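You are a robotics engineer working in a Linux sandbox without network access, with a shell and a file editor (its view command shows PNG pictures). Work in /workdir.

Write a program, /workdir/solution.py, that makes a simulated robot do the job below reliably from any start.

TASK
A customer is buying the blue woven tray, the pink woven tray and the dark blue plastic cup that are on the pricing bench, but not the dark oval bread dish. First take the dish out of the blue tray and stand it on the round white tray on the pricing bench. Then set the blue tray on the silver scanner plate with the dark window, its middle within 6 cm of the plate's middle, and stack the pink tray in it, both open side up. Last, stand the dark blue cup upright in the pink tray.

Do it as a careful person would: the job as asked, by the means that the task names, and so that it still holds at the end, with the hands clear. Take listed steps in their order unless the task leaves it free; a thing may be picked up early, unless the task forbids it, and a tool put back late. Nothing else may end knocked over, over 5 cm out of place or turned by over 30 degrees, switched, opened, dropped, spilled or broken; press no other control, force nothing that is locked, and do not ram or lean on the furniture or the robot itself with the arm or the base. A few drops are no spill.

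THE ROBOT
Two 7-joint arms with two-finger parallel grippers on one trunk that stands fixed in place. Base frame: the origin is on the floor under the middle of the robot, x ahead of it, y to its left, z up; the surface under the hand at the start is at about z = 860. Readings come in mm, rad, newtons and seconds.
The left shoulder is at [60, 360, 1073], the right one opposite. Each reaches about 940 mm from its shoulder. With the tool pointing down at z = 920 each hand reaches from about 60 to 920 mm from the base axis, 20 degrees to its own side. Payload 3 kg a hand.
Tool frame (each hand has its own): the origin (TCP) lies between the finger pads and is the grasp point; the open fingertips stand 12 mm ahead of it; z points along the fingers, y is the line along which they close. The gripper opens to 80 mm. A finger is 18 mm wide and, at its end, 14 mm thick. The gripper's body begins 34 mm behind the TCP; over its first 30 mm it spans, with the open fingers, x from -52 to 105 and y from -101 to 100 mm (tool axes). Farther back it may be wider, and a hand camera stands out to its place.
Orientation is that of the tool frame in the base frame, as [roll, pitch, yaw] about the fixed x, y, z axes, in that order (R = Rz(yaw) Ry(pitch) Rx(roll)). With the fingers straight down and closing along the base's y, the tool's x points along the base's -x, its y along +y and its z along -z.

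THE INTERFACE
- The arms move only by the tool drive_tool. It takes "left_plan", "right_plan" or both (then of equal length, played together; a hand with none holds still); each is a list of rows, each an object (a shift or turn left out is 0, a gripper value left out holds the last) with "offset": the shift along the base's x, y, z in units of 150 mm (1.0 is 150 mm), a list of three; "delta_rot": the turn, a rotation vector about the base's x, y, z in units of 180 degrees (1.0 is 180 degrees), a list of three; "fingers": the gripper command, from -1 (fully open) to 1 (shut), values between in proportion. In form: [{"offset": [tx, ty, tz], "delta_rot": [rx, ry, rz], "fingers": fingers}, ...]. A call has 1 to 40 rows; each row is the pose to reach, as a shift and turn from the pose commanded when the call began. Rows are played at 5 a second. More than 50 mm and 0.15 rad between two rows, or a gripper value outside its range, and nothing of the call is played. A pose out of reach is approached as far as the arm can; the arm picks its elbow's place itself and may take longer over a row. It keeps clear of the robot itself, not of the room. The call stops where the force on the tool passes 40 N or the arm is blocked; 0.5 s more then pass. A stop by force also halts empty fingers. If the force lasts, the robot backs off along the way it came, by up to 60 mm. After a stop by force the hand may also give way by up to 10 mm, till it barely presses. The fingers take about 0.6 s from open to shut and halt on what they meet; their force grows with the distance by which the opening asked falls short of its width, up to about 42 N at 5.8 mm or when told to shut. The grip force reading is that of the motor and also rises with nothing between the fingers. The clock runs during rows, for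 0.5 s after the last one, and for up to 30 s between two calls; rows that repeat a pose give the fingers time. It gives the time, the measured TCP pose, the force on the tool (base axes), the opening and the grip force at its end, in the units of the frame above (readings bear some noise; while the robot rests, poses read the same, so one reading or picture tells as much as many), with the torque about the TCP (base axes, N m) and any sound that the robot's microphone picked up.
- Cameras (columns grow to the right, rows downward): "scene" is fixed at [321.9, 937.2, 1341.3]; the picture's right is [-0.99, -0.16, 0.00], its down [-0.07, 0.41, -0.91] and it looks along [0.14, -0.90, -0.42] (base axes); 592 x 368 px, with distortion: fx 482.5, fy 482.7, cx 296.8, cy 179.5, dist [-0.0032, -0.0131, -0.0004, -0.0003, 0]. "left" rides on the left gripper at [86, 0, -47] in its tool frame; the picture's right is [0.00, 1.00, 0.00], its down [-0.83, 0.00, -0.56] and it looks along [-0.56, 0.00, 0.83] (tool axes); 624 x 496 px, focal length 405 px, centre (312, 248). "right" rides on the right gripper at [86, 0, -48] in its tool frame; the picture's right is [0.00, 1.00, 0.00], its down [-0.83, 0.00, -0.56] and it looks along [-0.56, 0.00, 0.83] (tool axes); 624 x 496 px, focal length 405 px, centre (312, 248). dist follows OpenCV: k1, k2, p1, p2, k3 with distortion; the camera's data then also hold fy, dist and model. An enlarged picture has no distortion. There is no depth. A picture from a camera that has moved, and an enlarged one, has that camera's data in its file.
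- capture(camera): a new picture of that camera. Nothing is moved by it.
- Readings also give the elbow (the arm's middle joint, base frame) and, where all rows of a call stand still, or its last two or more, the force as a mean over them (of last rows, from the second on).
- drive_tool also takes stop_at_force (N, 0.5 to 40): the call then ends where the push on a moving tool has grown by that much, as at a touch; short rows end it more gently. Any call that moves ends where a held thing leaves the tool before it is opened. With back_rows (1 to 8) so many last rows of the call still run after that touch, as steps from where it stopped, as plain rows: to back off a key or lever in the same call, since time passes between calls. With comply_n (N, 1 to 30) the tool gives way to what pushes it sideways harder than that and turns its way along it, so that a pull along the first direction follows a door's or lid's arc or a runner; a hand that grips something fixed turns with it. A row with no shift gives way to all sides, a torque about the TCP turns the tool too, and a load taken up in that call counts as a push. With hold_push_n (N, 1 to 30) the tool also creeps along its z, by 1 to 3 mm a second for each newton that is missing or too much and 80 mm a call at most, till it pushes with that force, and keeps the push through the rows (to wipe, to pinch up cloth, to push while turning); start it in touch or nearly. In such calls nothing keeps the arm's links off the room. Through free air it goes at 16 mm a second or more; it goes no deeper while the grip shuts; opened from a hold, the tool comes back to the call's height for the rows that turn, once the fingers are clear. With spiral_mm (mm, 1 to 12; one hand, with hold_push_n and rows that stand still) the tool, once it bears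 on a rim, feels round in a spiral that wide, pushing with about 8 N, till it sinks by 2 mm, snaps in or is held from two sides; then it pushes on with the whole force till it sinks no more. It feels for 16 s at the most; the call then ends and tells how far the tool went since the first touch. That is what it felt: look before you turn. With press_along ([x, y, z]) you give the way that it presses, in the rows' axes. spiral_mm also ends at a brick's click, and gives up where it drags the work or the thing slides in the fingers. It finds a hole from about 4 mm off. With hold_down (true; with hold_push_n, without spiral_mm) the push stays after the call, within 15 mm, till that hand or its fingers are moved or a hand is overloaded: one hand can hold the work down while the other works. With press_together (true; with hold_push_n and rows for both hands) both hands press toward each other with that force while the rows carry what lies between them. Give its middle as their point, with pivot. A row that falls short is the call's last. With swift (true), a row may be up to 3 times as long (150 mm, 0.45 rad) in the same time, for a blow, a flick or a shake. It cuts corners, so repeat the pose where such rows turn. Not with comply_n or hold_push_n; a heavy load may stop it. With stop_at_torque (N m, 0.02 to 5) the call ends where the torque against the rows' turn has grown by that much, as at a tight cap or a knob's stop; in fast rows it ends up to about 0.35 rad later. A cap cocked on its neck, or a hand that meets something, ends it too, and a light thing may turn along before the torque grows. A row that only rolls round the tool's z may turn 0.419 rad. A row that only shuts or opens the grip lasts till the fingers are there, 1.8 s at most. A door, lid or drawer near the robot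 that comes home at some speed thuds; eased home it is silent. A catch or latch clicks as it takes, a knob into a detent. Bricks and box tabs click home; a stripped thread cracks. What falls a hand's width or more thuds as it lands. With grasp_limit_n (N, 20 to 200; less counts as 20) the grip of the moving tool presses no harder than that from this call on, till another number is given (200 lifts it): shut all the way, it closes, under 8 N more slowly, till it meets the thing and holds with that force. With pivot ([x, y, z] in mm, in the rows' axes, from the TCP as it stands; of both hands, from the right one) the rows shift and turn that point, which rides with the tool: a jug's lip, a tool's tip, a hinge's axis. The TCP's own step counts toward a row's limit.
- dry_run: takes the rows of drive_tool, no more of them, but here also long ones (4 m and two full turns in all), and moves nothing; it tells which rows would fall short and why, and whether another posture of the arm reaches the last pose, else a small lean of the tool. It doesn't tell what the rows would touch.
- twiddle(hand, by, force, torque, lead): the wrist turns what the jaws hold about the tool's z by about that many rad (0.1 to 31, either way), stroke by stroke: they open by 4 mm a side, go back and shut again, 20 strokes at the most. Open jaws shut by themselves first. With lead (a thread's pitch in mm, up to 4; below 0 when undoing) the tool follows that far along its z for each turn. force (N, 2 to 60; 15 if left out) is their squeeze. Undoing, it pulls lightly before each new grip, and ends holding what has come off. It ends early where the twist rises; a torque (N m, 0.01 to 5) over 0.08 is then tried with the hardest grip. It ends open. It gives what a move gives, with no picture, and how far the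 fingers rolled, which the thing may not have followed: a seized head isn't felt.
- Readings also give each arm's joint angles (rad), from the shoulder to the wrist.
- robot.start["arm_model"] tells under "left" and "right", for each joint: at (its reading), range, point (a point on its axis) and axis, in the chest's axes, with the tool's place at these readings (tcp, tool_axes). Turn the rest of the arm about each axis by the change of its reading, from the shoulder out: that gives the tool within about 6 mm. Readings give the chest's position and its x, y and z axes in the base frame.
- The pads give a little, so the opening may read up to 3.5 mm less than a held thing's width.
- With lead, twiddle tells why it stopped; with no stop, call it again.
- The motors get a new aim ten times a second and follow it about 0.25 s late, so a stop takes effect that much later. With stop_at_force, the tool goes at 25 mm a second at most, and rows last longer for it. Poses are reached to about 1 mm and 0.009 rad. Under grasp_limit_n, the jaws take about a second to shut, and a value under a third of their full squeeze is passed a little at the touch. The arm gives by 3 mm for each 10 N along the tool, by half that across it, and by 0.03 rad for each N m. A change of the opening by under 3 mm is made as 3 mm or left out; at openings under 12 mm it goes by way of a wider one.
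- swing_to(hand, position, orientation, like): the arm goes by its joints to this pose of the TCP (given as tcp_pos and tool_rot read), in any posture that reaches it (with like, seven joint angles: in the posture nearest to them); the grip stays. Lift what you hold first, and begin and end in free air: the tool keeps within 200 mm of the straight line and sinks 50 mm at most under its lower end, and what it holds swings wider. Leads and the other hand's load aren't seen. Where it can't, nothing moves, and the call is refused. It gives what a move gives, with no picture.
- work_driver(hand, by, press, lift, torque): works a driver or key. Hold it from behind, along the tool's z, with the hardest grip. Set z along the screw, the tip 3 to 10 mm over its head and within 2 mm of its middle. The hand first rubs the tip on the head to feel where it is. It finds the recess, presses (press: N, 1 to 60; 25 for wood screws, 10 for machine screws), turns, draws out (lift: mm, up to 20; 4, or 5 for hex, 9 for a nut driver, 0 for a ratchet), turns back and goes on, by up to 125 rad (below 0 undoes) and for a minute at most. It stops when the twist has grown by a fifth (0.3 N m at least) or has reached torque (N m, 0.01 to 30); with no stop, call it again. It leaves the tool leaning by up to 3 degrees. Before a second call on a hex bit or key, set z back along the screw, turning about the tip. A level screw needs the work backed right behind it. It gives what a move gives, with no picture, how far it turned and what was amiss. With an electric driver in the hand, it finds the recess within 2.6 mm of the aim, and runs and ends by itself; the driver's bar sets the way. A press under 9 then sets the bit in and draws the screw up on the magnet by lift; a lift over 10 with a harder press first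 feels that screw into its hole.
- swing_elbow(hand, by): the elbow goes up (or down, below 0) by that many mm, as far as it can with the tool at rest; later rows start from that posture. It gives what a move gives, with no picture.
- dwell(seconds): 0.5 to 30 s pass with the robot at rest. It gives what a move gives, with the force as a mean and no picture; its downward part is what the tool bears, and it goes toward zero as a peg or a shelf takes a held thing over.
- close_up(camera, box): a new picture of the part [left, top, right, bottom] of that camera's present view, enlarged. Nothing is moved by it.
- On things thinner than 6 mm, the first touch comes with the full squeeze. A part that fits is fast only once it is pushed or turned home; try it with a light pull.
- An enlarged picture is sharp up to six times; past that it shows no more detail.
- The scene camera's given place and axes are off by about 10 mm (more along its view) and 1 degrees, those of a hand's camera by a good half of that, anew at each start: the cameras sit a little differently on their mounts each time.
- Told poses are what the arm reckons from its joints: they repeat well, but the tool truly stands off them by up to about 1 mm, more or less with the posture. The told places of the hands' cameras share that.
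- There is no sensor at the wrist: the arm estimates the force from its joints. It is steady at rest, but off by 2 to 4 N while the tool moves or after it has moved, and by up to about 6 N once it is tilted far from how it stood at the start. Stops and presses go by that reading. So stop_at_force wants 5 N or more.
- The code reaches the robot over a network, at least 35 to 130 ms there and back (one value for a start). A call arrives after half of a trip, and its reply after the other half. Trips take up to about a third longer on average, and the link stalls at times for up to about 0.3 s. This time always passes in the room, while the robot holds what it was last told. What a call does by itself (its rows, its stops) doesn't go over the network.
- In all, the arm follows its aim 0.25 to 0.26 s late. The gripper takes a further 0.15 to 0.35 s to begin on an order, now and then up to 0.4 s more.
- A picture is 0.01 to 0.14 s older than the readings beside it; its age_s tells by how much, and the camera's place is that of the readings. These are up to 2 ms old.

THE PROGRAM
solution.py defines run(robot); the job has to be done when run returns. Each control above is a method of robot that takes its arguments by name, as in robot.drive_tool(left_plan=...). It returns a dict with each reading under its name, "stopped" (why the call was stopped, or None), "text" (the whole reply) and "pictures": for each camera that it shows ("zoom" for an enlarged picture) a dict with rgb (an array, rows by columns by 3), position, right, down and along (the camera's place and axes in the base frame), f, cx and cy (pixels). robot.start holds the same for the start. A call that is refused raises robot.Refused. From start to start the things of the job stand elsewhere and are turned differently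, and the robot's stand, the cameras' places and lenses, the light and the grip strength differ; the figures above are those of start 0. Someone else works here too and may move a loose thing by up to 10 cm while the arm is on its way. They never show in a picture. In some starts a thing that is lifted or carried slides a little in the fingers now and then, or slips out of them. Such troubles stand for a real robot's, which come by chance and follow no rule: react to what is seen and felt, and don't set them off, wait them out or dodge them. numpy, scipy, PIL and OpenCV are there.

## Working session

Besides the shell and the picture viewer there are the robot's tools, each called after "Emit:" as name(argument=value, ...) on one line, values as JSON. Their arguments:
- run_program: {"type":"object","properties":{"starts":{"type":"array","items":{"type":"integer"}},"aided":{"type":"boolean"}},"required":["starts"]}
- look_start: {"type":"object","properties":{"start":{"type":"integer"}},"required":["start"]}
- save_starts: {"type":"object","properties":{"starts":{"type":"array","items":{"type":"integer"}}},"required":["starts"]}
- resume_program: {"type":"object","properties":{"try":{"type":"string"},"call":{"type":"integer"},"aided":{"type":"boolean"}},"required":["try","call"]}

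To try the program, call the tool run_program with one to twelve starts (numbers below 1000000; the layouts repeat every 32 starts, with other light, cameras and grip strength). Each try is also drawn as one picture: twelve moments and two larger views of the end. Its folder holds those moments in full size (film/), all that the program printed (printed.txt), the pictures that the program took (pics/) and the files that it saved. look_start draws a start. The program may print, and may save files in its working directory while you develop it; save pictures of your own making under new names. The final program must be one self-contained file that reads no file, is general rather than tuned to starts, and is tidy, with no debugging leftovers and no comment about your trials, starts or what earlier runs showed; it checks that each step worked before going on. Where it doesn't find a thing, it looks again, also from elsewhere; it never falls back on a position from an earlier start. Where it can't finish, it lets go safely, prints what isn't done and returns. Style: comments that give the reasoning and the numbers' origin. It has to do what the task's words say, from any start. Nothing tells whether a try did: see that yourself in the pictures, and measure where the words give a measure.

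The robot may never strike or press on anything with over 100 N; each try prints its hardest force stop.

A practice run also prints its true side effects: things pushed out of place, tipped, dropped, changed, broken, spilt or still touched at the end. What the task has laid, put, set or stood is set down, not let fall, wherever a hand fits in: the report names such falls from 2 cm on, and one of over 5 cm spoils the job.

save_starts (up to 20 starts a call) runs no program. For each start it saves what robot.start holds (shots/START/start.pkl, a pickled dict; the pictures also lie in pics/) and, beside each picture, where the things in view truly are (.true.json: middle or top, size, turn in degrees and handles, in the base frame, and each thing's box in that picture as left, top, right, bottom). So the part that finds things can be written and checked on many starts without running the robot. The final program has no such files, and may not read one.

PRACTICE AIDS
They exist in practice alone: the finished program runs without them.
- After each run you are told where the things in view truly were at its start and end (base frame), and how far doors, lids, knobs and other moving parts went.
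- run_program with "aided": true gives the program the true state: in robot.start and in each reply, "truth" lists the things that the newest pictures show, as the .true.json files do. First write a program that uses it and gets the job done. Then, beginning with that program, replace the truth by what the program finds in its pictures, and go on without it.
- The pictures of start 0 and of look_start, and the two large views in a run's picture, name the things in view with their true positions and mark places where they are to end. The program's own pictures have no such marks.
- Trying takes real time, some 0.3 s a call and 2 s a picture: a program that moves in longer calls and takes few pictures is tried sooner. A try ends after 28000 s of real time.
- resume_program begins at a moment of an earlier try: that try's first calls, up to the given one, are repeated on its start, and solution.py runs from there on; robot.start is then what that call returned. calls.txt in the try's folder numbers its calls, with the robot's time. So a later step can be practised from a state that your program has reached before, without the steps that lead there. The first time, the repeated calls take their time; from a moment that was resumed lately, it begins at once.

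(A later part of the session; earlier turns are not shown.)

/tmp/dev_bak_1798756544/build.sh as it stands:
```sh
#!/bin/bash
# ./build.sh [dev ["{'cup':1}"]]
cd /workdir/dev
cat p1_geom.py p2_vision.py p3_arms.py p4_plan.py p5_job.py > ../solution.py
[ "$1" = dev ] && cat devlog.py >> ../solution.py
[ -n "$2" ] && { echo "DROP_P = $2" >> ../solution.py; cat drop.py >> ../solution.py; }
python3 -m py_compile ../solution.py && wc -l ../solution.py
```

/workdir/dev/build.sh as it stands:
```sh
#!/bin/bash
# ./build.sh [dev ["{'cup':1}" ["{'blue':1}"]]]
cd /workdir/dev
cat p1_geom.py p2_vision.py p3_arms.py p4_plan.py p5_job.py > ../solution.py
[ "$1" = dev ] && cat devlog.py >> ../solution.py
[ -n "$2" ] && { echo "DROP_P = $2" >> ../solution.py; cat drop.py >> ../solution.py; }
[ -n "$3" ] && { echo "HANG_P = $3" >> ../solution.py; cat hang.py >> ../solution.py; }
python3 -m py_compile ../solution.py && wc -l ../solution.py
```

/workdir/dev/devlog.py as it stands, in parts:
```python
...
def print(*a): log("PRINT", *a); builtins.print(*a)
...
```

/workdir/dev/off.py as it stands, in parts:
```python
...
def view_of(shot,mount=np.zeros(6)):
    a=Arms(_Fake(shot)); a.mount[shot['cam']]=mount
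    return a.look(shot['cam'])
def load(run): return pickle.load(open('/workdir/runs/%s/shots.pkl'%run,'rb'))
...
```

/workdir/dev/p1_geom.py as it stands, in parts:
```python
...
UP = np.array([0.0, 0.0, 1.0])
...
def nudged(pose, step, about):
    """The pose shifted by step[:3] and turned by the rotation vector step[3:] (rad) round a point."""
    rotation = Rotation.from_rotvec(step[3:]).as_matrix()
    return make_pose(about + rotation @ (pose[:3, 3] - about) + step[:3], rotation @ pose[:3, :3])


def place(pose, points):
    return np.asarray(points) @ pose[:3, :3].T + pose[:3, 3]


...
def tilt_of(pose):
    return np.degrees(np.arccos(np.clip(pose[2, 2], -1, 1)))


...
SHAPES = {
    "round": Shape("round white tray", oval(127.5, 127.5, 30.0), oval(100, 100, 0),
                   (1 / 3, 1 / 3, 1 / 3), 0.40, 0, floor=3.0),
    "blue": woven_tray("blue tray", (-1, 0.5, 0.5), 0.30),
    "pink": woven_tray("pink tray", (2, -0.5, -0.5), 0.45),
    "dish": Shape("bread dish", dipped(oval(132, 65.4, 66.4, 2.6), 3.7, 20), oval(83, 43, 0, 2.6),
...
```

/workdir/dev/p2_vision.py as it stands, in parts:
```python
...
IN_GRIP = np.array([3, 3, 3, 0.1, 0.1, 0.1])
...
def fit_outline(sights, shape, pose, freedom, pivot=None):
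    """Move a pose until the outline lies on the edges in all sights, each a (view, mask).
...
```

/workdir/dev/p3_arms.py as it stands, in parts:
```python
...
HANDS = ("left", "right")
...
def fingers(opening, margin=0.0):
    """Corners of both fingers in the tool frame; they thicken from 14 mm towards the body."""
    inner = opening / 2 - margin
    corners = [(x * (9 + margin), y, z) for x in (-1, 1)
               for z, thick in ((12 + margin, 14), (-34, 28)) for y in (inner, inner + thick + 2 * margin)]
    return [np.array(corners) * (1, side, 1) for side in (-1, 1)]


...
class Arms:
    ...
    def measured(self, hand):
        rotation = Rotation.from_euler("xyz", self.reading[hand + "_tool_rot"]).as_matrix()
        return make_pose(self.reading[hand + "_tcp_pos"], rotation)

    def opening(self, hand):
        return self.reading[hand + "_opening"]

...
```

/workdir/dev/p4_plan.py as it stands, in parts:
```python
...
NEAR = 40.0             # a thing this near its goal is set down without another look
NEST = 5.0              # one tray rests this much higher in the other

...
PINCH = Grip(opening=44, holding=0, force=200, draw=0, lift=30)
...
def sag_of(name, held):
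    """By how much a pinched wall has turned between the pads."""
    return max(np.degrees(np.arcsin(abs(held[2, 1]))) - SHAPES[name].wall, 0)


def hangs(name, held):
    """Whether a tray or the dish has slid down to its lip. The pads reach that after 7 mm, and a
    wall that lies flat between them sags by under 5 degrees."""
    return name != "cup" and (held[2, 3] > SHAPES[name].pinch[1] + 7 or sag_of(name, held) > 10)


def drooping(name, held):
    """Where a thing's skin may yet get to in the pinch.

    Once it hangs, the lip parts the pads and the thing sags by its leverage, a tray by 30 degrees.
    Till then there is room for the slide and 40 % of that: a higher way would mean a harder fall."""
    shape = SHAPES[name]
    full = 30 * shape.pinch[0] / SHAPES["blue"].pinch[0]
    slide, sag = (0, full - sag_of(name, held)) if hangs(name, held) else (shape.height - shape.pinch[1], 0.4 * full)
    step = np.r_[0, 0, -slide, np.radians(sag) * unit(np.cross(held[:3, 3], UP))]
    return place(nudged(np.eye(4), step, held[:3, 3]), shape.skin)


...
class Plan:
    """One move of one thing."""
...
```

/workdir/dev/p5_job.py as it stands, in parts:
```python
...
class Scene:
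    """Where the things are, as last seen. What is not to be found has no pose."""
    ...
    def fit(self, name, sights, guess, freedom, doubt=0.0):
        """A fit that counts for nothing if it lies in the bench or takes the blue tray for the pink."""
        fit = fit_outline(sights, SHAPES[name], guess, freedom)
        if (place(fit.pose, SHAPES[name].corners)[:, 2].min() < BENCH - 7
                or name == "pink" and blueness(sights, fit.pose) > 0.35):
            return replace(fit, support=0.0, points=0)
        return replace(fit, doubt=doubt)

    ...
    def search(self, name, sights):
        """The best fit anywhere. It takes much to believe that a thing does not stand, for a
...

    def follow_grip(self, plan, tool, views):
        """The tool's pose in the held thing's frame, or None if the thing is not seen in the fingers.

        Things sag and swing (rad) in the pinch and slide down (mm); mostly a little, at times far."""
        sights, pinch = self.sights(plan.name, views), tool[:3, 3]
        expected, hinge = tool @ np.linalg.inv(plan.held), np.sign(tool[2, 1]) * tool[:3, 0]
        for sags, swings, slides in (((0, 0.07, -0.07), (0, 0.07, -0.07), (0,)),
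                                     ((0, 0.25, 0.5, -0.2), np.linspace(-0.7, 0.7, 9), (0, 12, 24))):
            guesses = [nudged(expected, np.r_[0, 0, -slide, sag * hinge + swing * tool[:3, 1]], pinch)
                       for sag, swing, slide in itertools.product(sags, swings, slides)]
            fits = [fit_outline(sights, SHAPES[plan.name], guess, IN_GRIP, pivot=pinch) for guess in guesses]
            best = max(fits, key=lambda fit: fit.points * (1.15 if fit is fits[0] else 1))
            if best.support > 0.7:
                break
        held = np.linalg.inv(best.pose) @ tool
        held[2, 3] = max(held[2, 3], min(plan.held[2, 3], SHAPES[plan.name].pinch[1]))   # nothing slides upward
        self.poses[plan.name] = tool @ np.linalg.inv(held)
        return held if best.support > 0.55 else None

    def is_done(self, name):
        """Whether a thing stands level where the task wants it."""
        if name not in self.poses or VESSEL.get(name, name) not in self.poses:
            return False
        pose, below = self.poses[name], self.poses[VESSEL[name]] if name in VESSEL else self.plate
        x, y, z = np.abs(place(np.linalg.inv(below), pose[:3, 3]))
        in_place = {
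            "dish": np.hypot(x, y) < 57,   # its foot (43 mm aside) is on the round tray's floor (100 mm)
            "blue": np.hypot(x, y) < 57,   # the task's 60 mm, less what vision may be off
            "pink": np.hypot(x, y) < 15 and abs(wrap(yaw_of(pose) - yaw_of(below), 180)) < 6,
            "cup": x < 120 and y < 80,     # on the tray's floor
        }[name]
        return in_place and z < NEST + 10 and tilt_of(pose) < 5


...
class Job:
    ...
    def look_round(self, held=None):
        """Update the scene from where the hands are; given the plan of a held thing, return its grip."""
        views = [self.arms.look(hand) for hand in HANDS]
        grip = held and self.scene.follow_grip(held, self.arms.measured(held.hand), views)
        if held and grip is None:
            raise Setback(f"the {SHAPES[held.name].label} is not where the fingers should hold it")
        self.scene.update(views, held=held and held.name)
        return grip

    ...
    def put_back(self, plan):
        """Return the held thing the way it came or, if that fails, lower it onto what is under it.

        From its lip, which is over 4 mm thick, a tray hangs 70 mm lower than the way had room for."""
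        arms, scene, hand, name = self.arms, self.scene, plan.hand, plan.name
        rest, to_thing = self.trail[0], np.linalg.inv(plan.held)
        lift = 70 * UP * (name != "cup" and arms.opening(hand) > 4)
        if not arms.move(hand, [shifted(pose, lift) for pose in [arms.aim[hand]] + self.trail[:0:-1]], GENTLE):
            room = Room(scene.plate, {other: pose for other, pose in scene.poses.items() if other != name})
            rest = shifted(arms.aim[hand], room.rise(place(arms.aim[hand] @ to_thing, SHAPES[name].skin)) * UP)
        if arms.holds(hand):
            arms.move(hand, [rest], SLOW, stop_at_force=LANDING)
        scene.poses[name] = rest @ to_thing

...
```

```bash
cd /workdir; cut -c1-230 runs/040_start312/out.txt | sed -n 141,260p
```

```text
  #145 t242.0 r n5 [635.4, -314.7, 1120.4] F [0.7, 0.4, 2.6] op 44.1 0.0 
PRINT Setback: the blue tray was held up on its way.
 see#148 round 506,-110,860 y-0 t0 [0.70 0.91] | blue 580,-467,860 y-21 t0 [0.97 1.00] | pink 717,354,860 y146 t0 [1.00 1.00] | dish 484,-110,863 y89 t0 [1.00 0.78] | cup 401,103,860 y-0 t0 [1.00 1.00]
    true tray 580,-469,860 y-21 t0
PLAN blue right c3.7 pick (534.6 -586.2 908.5 y-21.0 t154.0) goal (804.8 -99.6 862.0 y-90.1 t0.0) put (676.8 -99.3 908.5 y-90.1 t159.0) 
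  #150 t258.4 r n23 [524.3, -614.8, 1120.2] F [-0.9, 1.5, -3.4] op 80.0 0.1 
  #151 t260.6 r n6 [524.0, -614.9, 971.9] F [-0.5, 1.6, -1.8] op 44.1 0.1 
 see#153 round 505,-111,860 y-0 t0 [0.81 1.00] | pink 716,355,860 y146 t0 [0.35 1.00] | dish 483,-111,863 y89 t0 [1.00 0.74]
    true 
  #154 t263.1 r n3 [529.3, -601.3, 941.8] F [1.2, 1.0, -1.3] op 44.1 0.0 
 see#156 round 505,-111,860 y-0 t0 [0.81 1.00] | pink 716,355,860 y146 t0 [0.35 1.00] | dish 483,-111,863 y89 t0 [1.00 0.74]
    true 
  #157 t265.9 r n3 [535.0, -585.9, 908.7] F [-1.0, 2.6, -0.5] op 44.1 0.0 
  #158 t268.0 r n3 [534.9, -585.9, 908.6] F [-1.1, 2.8, -0.9] op 1.6 39.7 
  #159 t269.4 r n4 [534.6, -586.1, 939.0] F [0.7, 0.1, -1.5] op 2.0 40.1 
 grip blue d [ 0.2 -1.2  0.6] [0.7 0.1 0.1] centre [ 579.6 -468.   918.9] y-21.0 t0.9 sup 1.00
 see#161 round 505,-110,860 y-0 t0 [0.81 1.00] | pink 716,356,860 y146 t0 [0.35 1.00] | dish 483,-111,863 y89 t0 [1.00 0.74]
    true tray 580,-468,884 y-21 t1 | tray 580,-468,885 y-21 t1
  #162 swing right [1.752, -0.258, -2.293, 2.229, 0.339, 0.855, -3.56] None
  #163 t274.8 r n6 [539.2, -548.3, 1026.8] F [-1.3, 1.4, -2.2] op 5.1 40.4 
 grip blue d [ 0.1  0.4 -0.2] [-2.5  5.2  1. ] centre [ 577.  -426.2 1014.5] y-17.7 t4.9 sup 0.74
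 see#165 round 505,-111,860 y-0 t0 [0.81 1.00] | pink 716,355,860 y146 t0 [0.35 1.00] | dish 483,-112,863 y89 t0 [1.00 0.74]
    true tray 581,-441,864 y-21 t23
  #166 t278.7 r n6 [518.3, -496.2, 1051.9] F [0.5, 0.3, -3.4] op 5.1 39.9 
  #167 t280.3 r n5 [497.7, -430.0, 1052.8] F [2.2, -0.1, -0.8] op 5.1 40.2 
  #168 t281.9 r n5 [484.5, -366.4, 1052.4] F [-0.3, -2.1, -1.5] op 5.1 39.7 
  #169 t283.4 r n5 [483.5, -307.8, 1051.1] F [-0.3, 0.3, -1.3] op 5.1 39.9 
  #170 t285.0 r n5 [494.7, -255.8, 1047.3] F [0.2, 0.2, -1.6] op 5.1 39.5 
  #171 t286.6 r n5 [520.1, -210.1, 1033.6] F [0.7, 0.1, -3.0] op 5.1 40.7 
  #172 t288.1 r n5 [557.9, -171.9, 1019.7] F [0.5, 0.5, -0.8] op 5.1 39.8 
  #173 t289.7 r n5 [607.8, -138.3, 982.5] F [0.7, -0.1, -2.2] op 5.1 40.4 
  #174 t291.3 r n5 [663.4, -106.9, 982.8] F [-0.2, -1.2, -2.0] op 5.1 40.0 
  #175 t292.2 r n2 [678.3, -100.1, 983.4] F [-1.1, -0.3, -0.5] op 5.1 39.6 
 grip blue d [  1.2   0.3 -13.3] [15.  -1.4 -0. ] centre [ 799.1 -104.4  920.6] y-91.9 t14.7 sup 1.00
 see#177 round 531,78,860 y-0 t0 [0.45 1.00] | pink 716,355,860 y146 t0 [0.35 1.00] | dish 545,121,860 y166 t0 [0.61 0.95]
    true dish 544,123,863 y164 t0 | round 531,77,860 y35 t0 | tray 803,-105,852 y268 t15 | cup 381,124,860 y107 t0
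  #178 t300.3 r n12 [659.9, -85.2, 1051.9] F [2.0, -1.3, -1.4] op 5.1 40.6 
  #179 t301.7 r n4 [646.6, -50.7, 1052.5] F [0.3, -1.8, -2.5] op 5.1 40.4 
 grip blue d [ 0.7  1.1 -1.3] [9.2 0.  0.1] centre [755.8 -80.7 973.7] y-106.2 t22.1 sup 0.99
 see#181 round 531,77,860 y-0 t0 [0.43 0.72] | pink 716,355,860 y146 t0 [0.35 1.00] | dish 545,123,863 y164 t0 [0.60 0.93]
    true tray 759,-82,891 y254 t22
  #182 t306.9 r n4 [645.0, -50.7, 1023.1] F [0.7, -0.9, -2.6] op 5.1 40.2 
 final goal (774.8 -84.5 862.0 y-105.1 t0.0) put (644.6 -50.3 921.0 y-107.7 t153.7)
  #183 t311.9 r n11 [645.4, -50.2, 925.0] F [-1.0, -1.5, 7.6] op 5.1 40.2 
  #184 t313.9 r n3 [645.4, -50.2, 925.1] F [0.6, -1.6, 0.5] op 44.1 0.1 
  #185 t315.3 r n4 [616.5, -37.7, 983.9] F [0.4, 0.7, 1.0] op 44.1 0.1 
  #186 t316.6 r n4 [617.5, -38.0, 1120.6] F [0.9, -0.3, 1.5] op 44.1 0.0 
  #190 swing right [0.033, -0.394, 0.005, 2.339, 0.002, 1.194, 0.042] None
 see#191 round 531,77,860 y-0 t0 [0.60 1.00] | blue 776,-88,862 y-106 t0 [0.76 1.00] | pink 717,355,860 y147 t0 [1.00 1.00] | dish 545,123,863 y165 t0 [0.94 0.65] | cup 381,124,860 y-0 t0 [1.00 0.90]
    true tray 777,-89,862 y254 t0
PLAN pink left c5.1 pick (762.3 478.1 908.5 y146.6 t164.0) goal (776.0 -87.8 867.0 y-106.4 t0.0) put (644.8 -80.4 942.5 y-106.4 t160.0) 
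  #193 t330.3 l n10 [737.9, 490.7, 1120.0] F [0.8, 0.1, -1.5] op 80.0 0.0 
  #194 t332.4 l n5 [775.1, 497.9, 989.6] F [0.5, 1.1, -1.3] op 44.1 0.0 
 see#196 round 531,77,860 y-0 t0 [0.50 0.95] | blue 776,-88,862 y-106 t0 [1.00 1.00] | pink 718,355,860 y146 t0 [0.41 1.00] | dish 544,124,863 y165 t0 [0.60 0.86] | cup 380,126,860 y-0 t0 [0.71 0.86]
    true cup 1065,525,860 y-139 t0 | cup 1060,410,860 y-23 t0 | cup 1064,640,860 y-19 t0
  #197 t334.7 l n3 [770.8, 489.9, 958.1] F [0.5, 1.1, -0.1] op 44.1 0.0 
 see#199 round 531,78,860 y-0 t0 [0.50 0.95] | blue 777,-88,862 y-106 t0 [1.00 1.00] | pink 717,356,860 y147 t0 [0.42 0.96] | dish 544,124,863 y164 t0 [0.61 0.86] | cup 380,126,860 y-0 t0 [0.71 0.86]
    true 
  #200 t337.2 l n3 [764.7, 482.3, 922.1] F [0.8, 0.3, -0.6] op 44.1 0.1 
  #201 t338.9 l n3 [764.5, 482.3, 922.3] F [1.4, 0.2, -0.1] op 5.9 39.8 
  #202 t340.5 l n5 [766.2, 485.0, 951.5] F [0.6, 2.4, -1.9] op 4.7 39.8 
  #203 t342.5 l n10 [763.8, 480.9, 1044.7] F [0.4, 1.3, -3.5] op 4.7 40.3  left hand out of reach, approached as far as the arm can: row 4 (row 4: the arm is stretched; short by 5.0 mm and 0.0 rad)
  #204 t343.3 l n13 [761.0, 480.2, 1055.0] F [0.7, 1.6, -3.0] op 4.7 39.9  left hand out of reach, approached as far as the arm can: row 1 (row 1: the arm is stretched; short by 13.0 mm and 0.0 rad)
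  #205 t349.8 l n13 [760.3, 480.6, 920.8] F [-1.9, 1.6, 14.9] op 4.7 39.7 
  #206 t352.4 l n3 [760.1, 480.6, 921.1] F [0.8, 1.5, -0.9] op 43.7 0.0 
  #207 t353.6 l n4 [774.4, 502.9, 966.5] F [0.4, 1.3, -1.4] op 43.7 0.0  left hand out of reach, approached as far as the arm can: row 3 (row 3: the arm is stretched; short by 9.0 mm and 0.0 rad)
  #208 t355.5 l n5 [717.2, 491.1, 1120.5] F [1.5, 0.8, -0.5] op 43.7 0.0 
PRINT Setback: the pink tray was held up on its way.
 see#211 round 531,77,860 y-0 t0 [0.60 1.00] | blue 776,-88,862 y-106 t0 [0.76 1.00] | pink 710,352,860 y146 t0 [1.00 1.00] | dish 545,123,863 y165 t0 [0.95 0.63] | cup 380,125,860 y-0 t0 [1.00 0.91]
    true tray 710,351,860 y146 t0
PLAN pink left c5.6 pick (638.4 245.5 908.5 y146.2 t180.0) goal (776.2 -87.6 867.0 y73.7 t0.0) put (653.3 -51.5 942.5 y73.7 t160.0) 
  #213 t361.6 l n9 [637.6, 244.2, 1120.4] F [0.0, -0.2, 0.7] op 79.6 0.1 
  #214 t363.9 l n6 [637.7, 245.4, 979.3] F [-0.2, 0.8, -1.3] op 43.7 0.0 
 see#216 round 531,79,860 y-0 t0 [0.50 0.99] | blue 776,-88,862 y-106 t0 [1.00 1.00] | pink 710,352,860 y146 t0 [0.38 1.00] | dish 544,124,863 y164 t0 [0.61 0.71] | cup 380,126,860 y-0 t0 [0.71 0.84]
    true 
  #217 t366.5 l n3 [638.1, 245.4, 945.3] F [0.4, -0.1, -0.2] op 43.7 0.0 
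 see#219 round 532,79,860 y-0 t0 [0.50 0.92] | blue 776,-88,862 y-106 t0 [1.00 1.00] | pink 710,353,860 y146 t0 [0.38 1.00] | dish 544,124,863 y165 t0 [0.61 0.73] | cup 380,127,860 y-0 t0 [0.71 0.86]
    true 
  #220 t369.3 l n3 [638.1, 245.7, 908.9] F [-0.7, 0.1, 1.0] op 43.7 0.1 
  #221 t371.0 l n3 [637.9, 245.9, 910.4] F [-0.3, 0.5, 3.0] op 9.8 40.2 
  #222 t373.8 l n11 [638.2, 245.6, 939.7] F [-0.1, -2.0, -1.3] op 2.0 40.1 
 grip pink d [ 0.9 -0.3 -0.1] [-1.2  0.3  0.2] centre [710.7 350.8 917.9] y145.8 t1.7 sup 1.00
 see#224 round 532,78,860 y-0 t0 [0.50 0.98] | blue 777,-88,862 y-106 t0 [1.00 1.00] | dish 544,124,863 y164 t0 [0.47 0.89] | cup 380,127,860 y-0 t0 [0.71 0.86]
    true tray 711,350,882 y146 t2
  #225 t376.1 l n6 [631.9, 216.8, 1010.0] F [-0.5, -1.5, -1.9] op 2.0 40.3 
  #226 t377.7 l n5 [626.8, 182.4, 1022.4] F [-1.4, 0.1, -2.5] op 2.0 39.9 
  #227 t379.2 l n5 [622.5, 149.8, 1039.2] F [-0.3, 0.1, -2.2] op 2.0 40.3 
  #228 t380.8 l n5 [621.5, 118.0, 1045.8] F [-0.5, -0.3, -2.3] op 2.0 40.5 
  #229 t382.4 l n5 [621.7, 88.0, 1046.9] F [-0.1, 0.4, -2.6] op 2.0 40.3 
  #230 t383.9 l n5 [623.8, 58.0, 1047.0] F [-0.6, 0.0, -2.9] op 2.0 40.4 
  #231 t385.5 l n5 [628.4, 28.9, 1046.8] F [-0.7, 0.4, -2.7] op 2.0 39.9 
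  #232 t387.1 l n5 [635.4, -0.6, 1047.2] F [-1.3, 1.8, -3.2] op 2.0 39.4 
  #233 t388.6 l n5 [644.4, -29.3, 1047.2] F [-0.5, 0.4, -2.5] op 2.0 40.8 
  #234 t390.0 l n4 [652.4, -51.6, 1047.9] F [-1.2, 1.1, -2.0] op 2.0 39.8 
 grip pink d [-0.3  1.5  0.8] [-0.1 -0.3 -0.3] centre [ 773.7  -88.  1029.7] y73.5 t0.4 sup 0.96
 see#236 round 531,78,860 y-0 t0 [0.47 0.99] | blue 777,-88,862 y-106 t0 [0.45 1.00] | cup 380,127,860 y-0 t0 [0.71 0.88]
    true tray 775,-89,997 y74 t0
  #237 t391.9 l n5 [654.6, -52.6, 987.1] F [-0.5, 1.3, -1.7] op 2.0 40.3 
 final goal (776.8 -87.9 867.0 y73.7 t0.0) put (655.4 -51.7 942.5 y73.8 t160.0)
  #238 t395.2 l n11 [654.8, -52.2, 943.9] F [0.1, 1.0, -0.7] op 2.0 40.3 
  #239 t396.8 l n3 [654.9, -52.7, 943.4] F [-0.6, 1.0, -1.2] op 44.1 0.1 
  #240 t398.2 l n4 [623.7, -43.1, 1005.2] F [-0.7, 0.3, 0.1] op 44.1 0.0 
  #241 t399.6 l n4 [623.9, -43.7, 1121.4] F [-0.8, 0.9, -0.3] op 44.1 0.1 
 see#244 round 530,76,860 y-0 t0 [0.59 1.00] | pink 776,-89,867 y74 t0 [0.75 1.00] | dish 544,122,863 y165 t0 [0.93 0.64] | cup 379,123,860 y-0 t0 [1.00 0.94]
    true tray 777,-89,866 y74 t0
PLAN cup right c1.7 pick (373.7 90.0 934.0 y-10.0 t174.5) goal (776.1 -88.6 871.0 y13.7 t0.0) put (778.3 -121.8 943.0 y3.7 t174.5) 
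  #246 t410.3 r n24 [372.8, 83.2, 1119.6] F [-0.3, 0.8, 0.6] op 80.0 0.1 
  #247 t412.2 r n5 [372.3, 83.3, 1003.6] F [0.1, -0.5, 0.7] op 44.1 0.0 
 see#249 round 531,77,860 y-0 t0 [0.62 0.92] | pink 775,-87,867 y74 t0 [1.00 1.00] | dish 544,123,863 y165 t0 [0.88 0.72] | cup 380,124,860 y-0 t0 [0.90 0.75]
    true 
  #250 t414.8 r n2 [372.9, 85.8, 982.8] F [0.2, 1.0, 0.4] op 44.1 0.1 
 see#252 round 531,78,860 y-0 t0 [0.56 0.99] | pink 775,-87,867 y74 t0 [1.00 1.00] | dish 543,123,863 y164 t0 [0.88 0.69] | cup 380,124,860 y-0 t0 [0.88 0.76]
    true 
  #253 t418.5 r n3 [373.8, 90.8, 933.5] F [2.5, 0.5, -0.9] op 44.1 0.1 
  #254 t420.1 r n3 [373.9, 90.9, 933.8] F [2.5, 0.6, -0.4] op 4.7 39.3 
  #255 t421.4 r n4 [374.1, 90.7, 963.7] F [-0.3, 1.0, -0.6] op 4.7 39.5 
 grip cup d [ 0.2 -0.8  0.1] [ 0.6 -0.5  0.1] centre [379.7 122.4 939. ] y0.3 t1.1 sup 1.00
 see#257 round 531,78,860 y-0 t0 [0.53 1.00] | pink 775,-87,867 y74 t0 [1.00 1.00] | dish 543,123,863 y164 t0 [0.93 0.67]
    true cup 380,123,890 y109 t0
  #258 t424.5 r n8 [427.0, 61.9, 1047.2] F [0.7, 1.1, -1.0] op 4.7 40.1 
```

```bash
cd /workdir; python3 - <<'E'
import re,glob,collections
# openings while holding, by thing, in all logged runs
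C=collections.defaultdict(collections.Counter)
for f in sorted(glob.glob('runs/0[1-4]*/out.txt')):
    name=None
    for l in open(f):
        if l.startswith('PLAN'): name=l.split()[1]
        m=re.search(r'op ([\d.]+) ([\d.]+)',l)
        if m and name and 0.5<float(m[1])<20 and float(m[2])>15: C[name][float(m[1])]+=1
for n in C: print(n,sorted(C[n].items()))
E
```

```text
dish [(2.1, 11), (2.3, 32), (2.5, 24), (2.6, 27), (2.7, 4), (2.8, 3), (2.9, 234), (3.0, 451), (3.1, 288), (3.2, 39), (3.4, 1), (3.5, 2), (3.6, 1), (3.8, 1), (3.9, 4), (4.0, 2), (4.2, 1), (4.6, 1), (4.9, 2), (5.2, 1), (5.3, 8), (5.4, 8), (5.5, 14), (5.6, 12), (5.7, 7), (5.8, 10), (5.9, 17), (6.0, 5), (6.1, 12), (6.2, 4), (6.3, 9), (6.4, 1), (6.5, 2), (7.4, 1), (7.8, 1), (8.4, 1), (8.9, 1), (9.0, 1)]
blue [(1.6, 46), (1.7, 125), (1.8, 556), (1.9, 298), (2.0, 94), (2.2, 8), (2.3, 2), (2.4, 7), (2.5, 14), (2.6, 17), (2.7, 24), (2.8, 8), (2.9, 18), (3.0, 9), (3.1, 7), (3.2, 4), (3.3, 2), (3.9, 1), (4.0, 2), (4.1, 1), (4.2, 3), (4.3, 1), (4.4, 2), (4.5, 3), (4.6, 7), (4.7, 7), (4.8, 17), (4.9, 8), (5.0, 17), (5.1, 45), (5.2, 2), (5.3, 3), (5.4, 1), (5.5, 4), (5.7, 1), (5.9, 1), (6.5, 1), (7.4, 1), (8.3, 1), (8.8, 1), (9.3, 1), (9.6, 1), (9.9, 1)]
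pink [(1.6, 57), (1.7, 136), (1.8, 579), (1.9, 338), (2.0, 68), (2.5, 1), (2.6, 9), (2.7, 3), (2.8, 1), (3.0, 3), (3.1, 4), (3.3, 1), (3.5, 1), (3.7, 1), (3.8, 1), (4.3, 2), (4.4, 1), (4.6, 8), (4.7, 14), (4.8, 14), (4.9, 12), (5.0, 19), (5.1, 60), (5.2, 4), (5.3, 13), (5.6, 1), (5.9, 2), (6.1, 1), (9.8, 1)]
cup [(2.1, 1), (2.2, 2), (2.8, 3), (3.0, 6), (3.2, 31), (3.3, 5), (3.4, 57), (3.5, 29), (3.6, 89), (3.7, 62), (3.8, 71), (3.9, 44), (4.0, 114), (4.1, 68), (4.2, 96), (4.3, 68), (4.4, 99), (4.5, 73), (4.6, 81), (4.7, 58), (4.8, 25), (5.0, 1)]
```

```bash
cd /workdir/dev; cat > t28.py <<'E'
# offline: refit all grips of runs where the opening tells of the lip; compare with the truth
import sys,glob
exec(open('/workdir/dev/off.py').read())
def truth_of(shots,name):
    for s in shots:
        for t in s['truth'] or []:
            n={"bread dish":"dish","woven tray":"tray"}.get(t['name'])
            yield n,t
for run in sys.argv[1:]:
  for d in sorted(glob.glob('/workdir/runs/%s*'%run)):
    if not os.path.exists(d+'/shots.pkl'): continue
    SH=pickle.load(open(d+'/shots.pkl','rb'))
    for i,G in enumerate(SH):
        if 'grip' not in G or G['name']=='cup' or 'tool' not in G: continue
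        shots=[s for s in SH[:i] if 'pic' in s][-2:]
        read=shots[-1]['read']
        hand=min(HANDS,key=lambda h:np.linalg.norm(np.array(read[h+'_tcp_pos'])-G['tool'][:3,3]))
        op=read[hand+'_opening']
        if op<3.6: continue
        views=[view_of(s,G['mount'][s['cam']]) for s in shots]
        scene=Scene(G['plate']); scene.poses=dict(G['before'])
        plan=Plan(0,G['name'],hand,PINCH,G['held'],G['tool'])
        t=time.time(); held=scene.follow_grip(plan,G['tool'],views,op); t=time.time()-t
        T=scene.poses[G['name']]; c=place(T,UP*SHAPES[G['name']].height/2)
        old=G['tool']@np.linalg.inv(G['found'])
        tr=[x for n,x in truth_of(shots,G['name']) if n==('dish' if G['name']=='dish' else 'tray') and np.linalg.norm(np.array(x['centre'][:2])-c[:2])<90]
        print(d.split('/')[-1],G['n'],G['name'],'op',op,'old t%.0f'%tilt_of(old),'new',c.round(),'t%.0f'%tilt_of(T),'z%.0f'%(held[2,3]-SHAPES[G['name']].pinch[1]) if held is not None else 'LOST', 'hangs' if held is not None and hangs(G['name'],held) else '-', '| true',[(np.round(x['centre']).tolist(),round(x['tilt'])) for x in tr[:1]],'%.1fs'%t)
E
python3 - <<'E'
import re
p='/workdir/dev/p5_job.py'; s=open(p).read()
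old=s[s.index("    def follow_grip(self"):s.index("    def is_done(self")]
new='''    def follow_grip(self, plan, tool, views, opening):
        """The tool's pose in the held thing's frame, or None if the thing is not seen in the fingers.

        Things sag and swing (rad) in the pinch and slide down (mm); mostly a little, but far once
        the pads are on the lip. The opening tells that more surely than a steep view does."""
        shape, sights, pinch = SHAPES[plan.name], self.sights(plan.name, views), tool[:3, 3]
        expected, hinge = tool @ np.linalg.inv(plan.held), np.sign(tool[2, 1]) * tool[:3, 0]
        slid, fits = on_lip(plan.name, opening), []
        for sags, swings, slides in (((0, 0.07, -0.07), (0, 0.07, -0.07), (0,)),
                                     ((0, 0.25, 0.5, -0.2), np.linspace(-0.7, 0.7, 9), (0, 12, 24))):
            guesses = [nudged(expected, np.r_[0, 0, -slide, sag * hinge + swing * tool[:3, 1]], pinch)
                       for sag, swing, slide in itertools.product(sags, swings, slides)]
            fits += [fit_outline(sights, shape, guess, IN_GRIP, pivot=pinch) for guess in guesses]
            best = max(fits, key=lambda fit: fit.points * (1.15 if fit is fits[0] and not slid else 1))
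            if best.support > 0.7 and not slid:
                break
        held = np.linalg.inv(best.pose) @ tool
        # Nothing slides upward.
        held[2, 3] = max(held[2, 3], shape.pinch[1] + LIP if slid else min(plan.held[2, 3], shape.pinch[1]))
        self.poses[plan.name] = tool @ np.linalg.inv(held)
        return held if best.support > 0.55 else None

'''
s=s.replace(old,new)
s=s.replace("""        grip = held and self.scene.follow_grip(held, self.arms.measured(held.hand), views)
""","""        grip = held and self.scene.follow_grip(held, self.arms.measured(held.hand), views, self.arms.opening(held.hand))
""")
s=s.replace("""        From its lip, which is over 4 mm thick, a tray hangs 70 mm lower than the way had room for.\"\"\"""","""        From its lip a tray hangs 70 mm lower than the way had room for.\"\"\"""")
s=s.replace("""lift = 70 * UP * (name != "cup" and arms.opening(hand) > 4)""","""lift = 70 * UP * on_lip(name, arms.opening(hand))""")
open(p,'w').write(s)
p='/workdir/dev/p4_plan.py'; s=open(p).read()
old=s[s.index("def hangs(name"):s.index("def drooping(")]
new='''def on_lip(name, opening):
    """Whether the pads are on a tray's or the dish's lip: 5 mm thick, where the wall has 2 or 3."""
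    return name != "cup" and opening > 4


def hangs(name, held):
    """Whether a tray or the dish hangs from its lip. Flat between the pads, a wall sags by under 5 degrees."""
    return name != "cup" and (held[2, 3] >= SHAPES[name].pinch[1] + LIP or sag_of(name, held) > 10)


'''
s=s.replace(old,new)
s=s.replace("""NEST = 5.0  ""","""LIP = 7.0               # a wall that slides down this far in the pinch brings its lip between the pads
NEST = 5.0  """)
s=s.rstrip('\n')+'\n'
open(p,'w').write(s)
E
python3 t28.py 040 039 031 2>&1 | cut -c1-200
```

```text
040_start304 128 pink op 4.8 old t20 new [708.  26. 973.] t20 z12 hangs | true [([721.0, -44.0, 894.0], 0)] 1.0s
040_start304 132 pink op 5.1 old t26 new [ 694.  -44. 1022.] t26 z13 hangs | true [([721.0, -44.0, 894.0], 0)] 1.0s
040_start306 89 blue op 4.8 old t23 new [646. -57. 934.] t23 z12 hangs | true [([651.0, -60.0, 931.0], 22)] 1.0s
040_start306 93 blue op 4.8 old t32 new [757. -56. 943.] t30 z20 hangs | true [([761.0, -58.0, 943.0], 31)] 0.9s
040_start306 146 pink op 4.8 old t16 new [782. 211. 982.] t16 z10 hangs | true [([785.0, 210.0, 980.0], 16)] 0.9s
040_start306 153 pink op 5.0 old t21 new [ 774.   -1. 1031.] t21 z10 hangs | true [([796.0, -1.0, 894.0], 0)] 0.9s
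040_start310 126 blue op 5.1 old t3 new [ 685. -151.  896.] t1 z16 hangs | true [([689.0, -152.0, 894.0], 0)] 1.0s
040_start312 93 blue op 5.1 old t17 new [ 615. -316.  984.] t17 z11 hangs | true [([616.0, -316.0, 984.0], 17)] 0.8s
040_start312 99 blue op 5.1 old t18 new [ 576. -477.  977.] t18 z10 hangs | true [([575.0, -478.0, 976.0], 18)] 0.9s
040_start312 137 blue op 5.1 old t9 new [ 803. -102.  909.] t9 z8 hangs | true [([806.0, -104.0, 908.0], 9)] 1.0s
040_start312 165 blue op 5.1 old t5 new [ 580. -442.  947.] t23 z10 hangs | true [([581.0, -441.0, 946.0], 23)] 0.8s
040_start312 177 blue op 5.1 old t15 new [ 799. -104.  921.] t15 z12 hangs | true [([803.0, -105.0, 919.0], 15)] 1.0s
040_start312 181 blue op 5.1 old t22 new [756. -81. 974.] t22 z12 hangs | true [([759.0, -82.0, 973.0], 22)] 0.9s
040_start315 116 pink op 5.0 old t21 new [670. 206. 971.] t21 z10 hangs | true [([671.0, 207.0, 970.0], 20)] 0.9s
040_start315 120 pink op 5.0 old t21 new [630. 287. 998.] t21 z10 hangs | true [([632.0, 288.0, 997.0], 21)] 0.9s
040_start319 64 blue op 5.0 old t21 new [ 606. -380.  952.] t21 z21 hangs | true [([605.0, -377.0, 957.0], 22)] 0.9s
040_start319 67 blue op 5.0 old t21 new [ 566. -419.  973.] t21 z21 hangs | true [([565.0, -417.0, 978.0], 22)] 0.9s
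040_start319 128 pink op 5.1 old t23 new [781. -86. 967.] t23 z10 hangs | true [([805.0, -100.0, 894.0], 0)] 0.9s
040_start321 117 blue op 4.6 old t26 new [ 642. -184.  938.] t26 z12 hangs | true [([644.0, -185.0, 934.0], 25)] 1.0s
040_start321 148 pink op 4.9 old t16 new [635.  20. 982.] t16 z11 hangs | true [([637.0, 22.0, 980.0], 16)] 0.9s
040_start321 154 pink op 5.1 old t21 new [ 653. -149. 1030.] t21 z10 hangs | true [([672.0, -151.0, 894.0], 0)] 0.9s
040_start323 104 blue op 5.1 old t14 new [ 586. -368.  915.] t14 z19 hangs | true [([588.0, -372.0, 916.0], 14)] 0.7s
040_start323 159 pink op 5.1 old t18 new [635. 306. 922.] t18 z22 hangs | true [([640.0, 309.0, 924.0], 19)] 0.8s
040_start323 162 pink op 4.8 old t33 new [652. 339. 937.] t33 z32 hangs | true [([655.0, 343.0, 947.0], 36)] 0.8s
039_start304 68 blue op 4.8 old t25 new [ 543. -120.  938.] t25 z11 hangs | true [([547.0, -123.0, 934.0], 25)] 0.8s
039_start304 75 blue op 4.8 old t28 new [697. -50. 957.] t28 z11 hangs | true [([701.0, -50.0, 954.0], 28)] 1.0s
039_start304 101 pink op 4.8 old t17 new [705. 184. 979.] t17 z14 hangs | true [([711.0, 186.0, 975.0], 17)] 0.9s
039_start304 107 pink op 4.4 old t44 new [670. -33. 986.] t44 z19 hangs | true [([728.0, -50.0, 894.0], 0)] 0.9s
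039_start309 118 pink op 5.0 old t13 new [640. 291. 918.] t15 z12 hangs | true [([640.0, 289.0, 917.0], 15)] 0.9s
039_start309 134 pink op 5.3 old t26 new [ 738. -138. 1010.] t26 z11 hangs | true [([761.0, -150.0, 894.0], 0)] 0.9s
039_start312 124 pink op 5.1 old t18 new [746. 157. 970.] t18 z22 hangs | true [([751.0, 159.0, 971.0], 19)] 0.9s
039_start312 131 pink op 4.3 old t45 new [735. -74. 973.] t45 z38 hangs | true [([807.0, -106.0, 894.0], 0)] 1.0s
039_start312 205 pink op 5.1 old t23 new [748. 314. 934.] t23 z20 hangs | true [([748.0, 313.0, 938.0], 24)] 0.9s
039_start312 216 pink op 5.1 old t27 new [ 773. -101. 1020.] t27 z18 hangs | true [([806.0, -101.0, 894.0], 0)] 0.9s
039_start315 70 blue op 5.0 old t22 new [ 665. -212.  968.] t22 z11 hangs | true [([665.0, -211.0, 966.0], 21)] 0.9s
039_start315 74 blue op 5.0 old t25 new [ 716. -171. 1003.] t25 z10 hangs | true [([717.0, -170.0, 1001.0], 25)] 0.9s
039_start315 100 pink op 5.0 old t21 new [679. 134. 973.] t21 z13 hangs | true [([683.0, 135.0, 969.0], 20)] 0.8s
039_start317 71 blue op 5.1 old t25 new [ 639. -186.  940.] t25 z17 hangs | true [([640.0, -184.0, 943.0], 26)] 0.9s
039_start317 109 pink op 4.9 old t22 new [551. 129. 930.] t22 z12 hangs | true [([551.0, 134.0, 928.0], 22)] 0.6s
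039_start317 120 pink op 5.1 old t23 new [ 668. -169. 1026.] t23 z11 hangs | true [([689.0, -164.0, 894.0], 0)] 0.8s
039_start321 70 blue op 5.1 old t24 new [ 660. -171.  948.] t24 z10 hangs | true [([662.0, -171.0, 946.0], 23)] 0.8s
039_start321 104 pink op 4.9 old t16 new [660. -34. 977.] t16 z16 hangs | true [([663.0, -33.0, 978.0], 16)] 0.8s
039_start321 108 pink op 5.1 old t27 new [ 659. -151. 1019.] t27 z15 hangs | true [([690.0, -149.0, 894.0], 0)] 0.9s
```

```bash
cd /workdir/dev; ./build.sh dev "" "dict(dish=.3,blue=1,pink=1)"
```

```text
1636 ../solution.py
```

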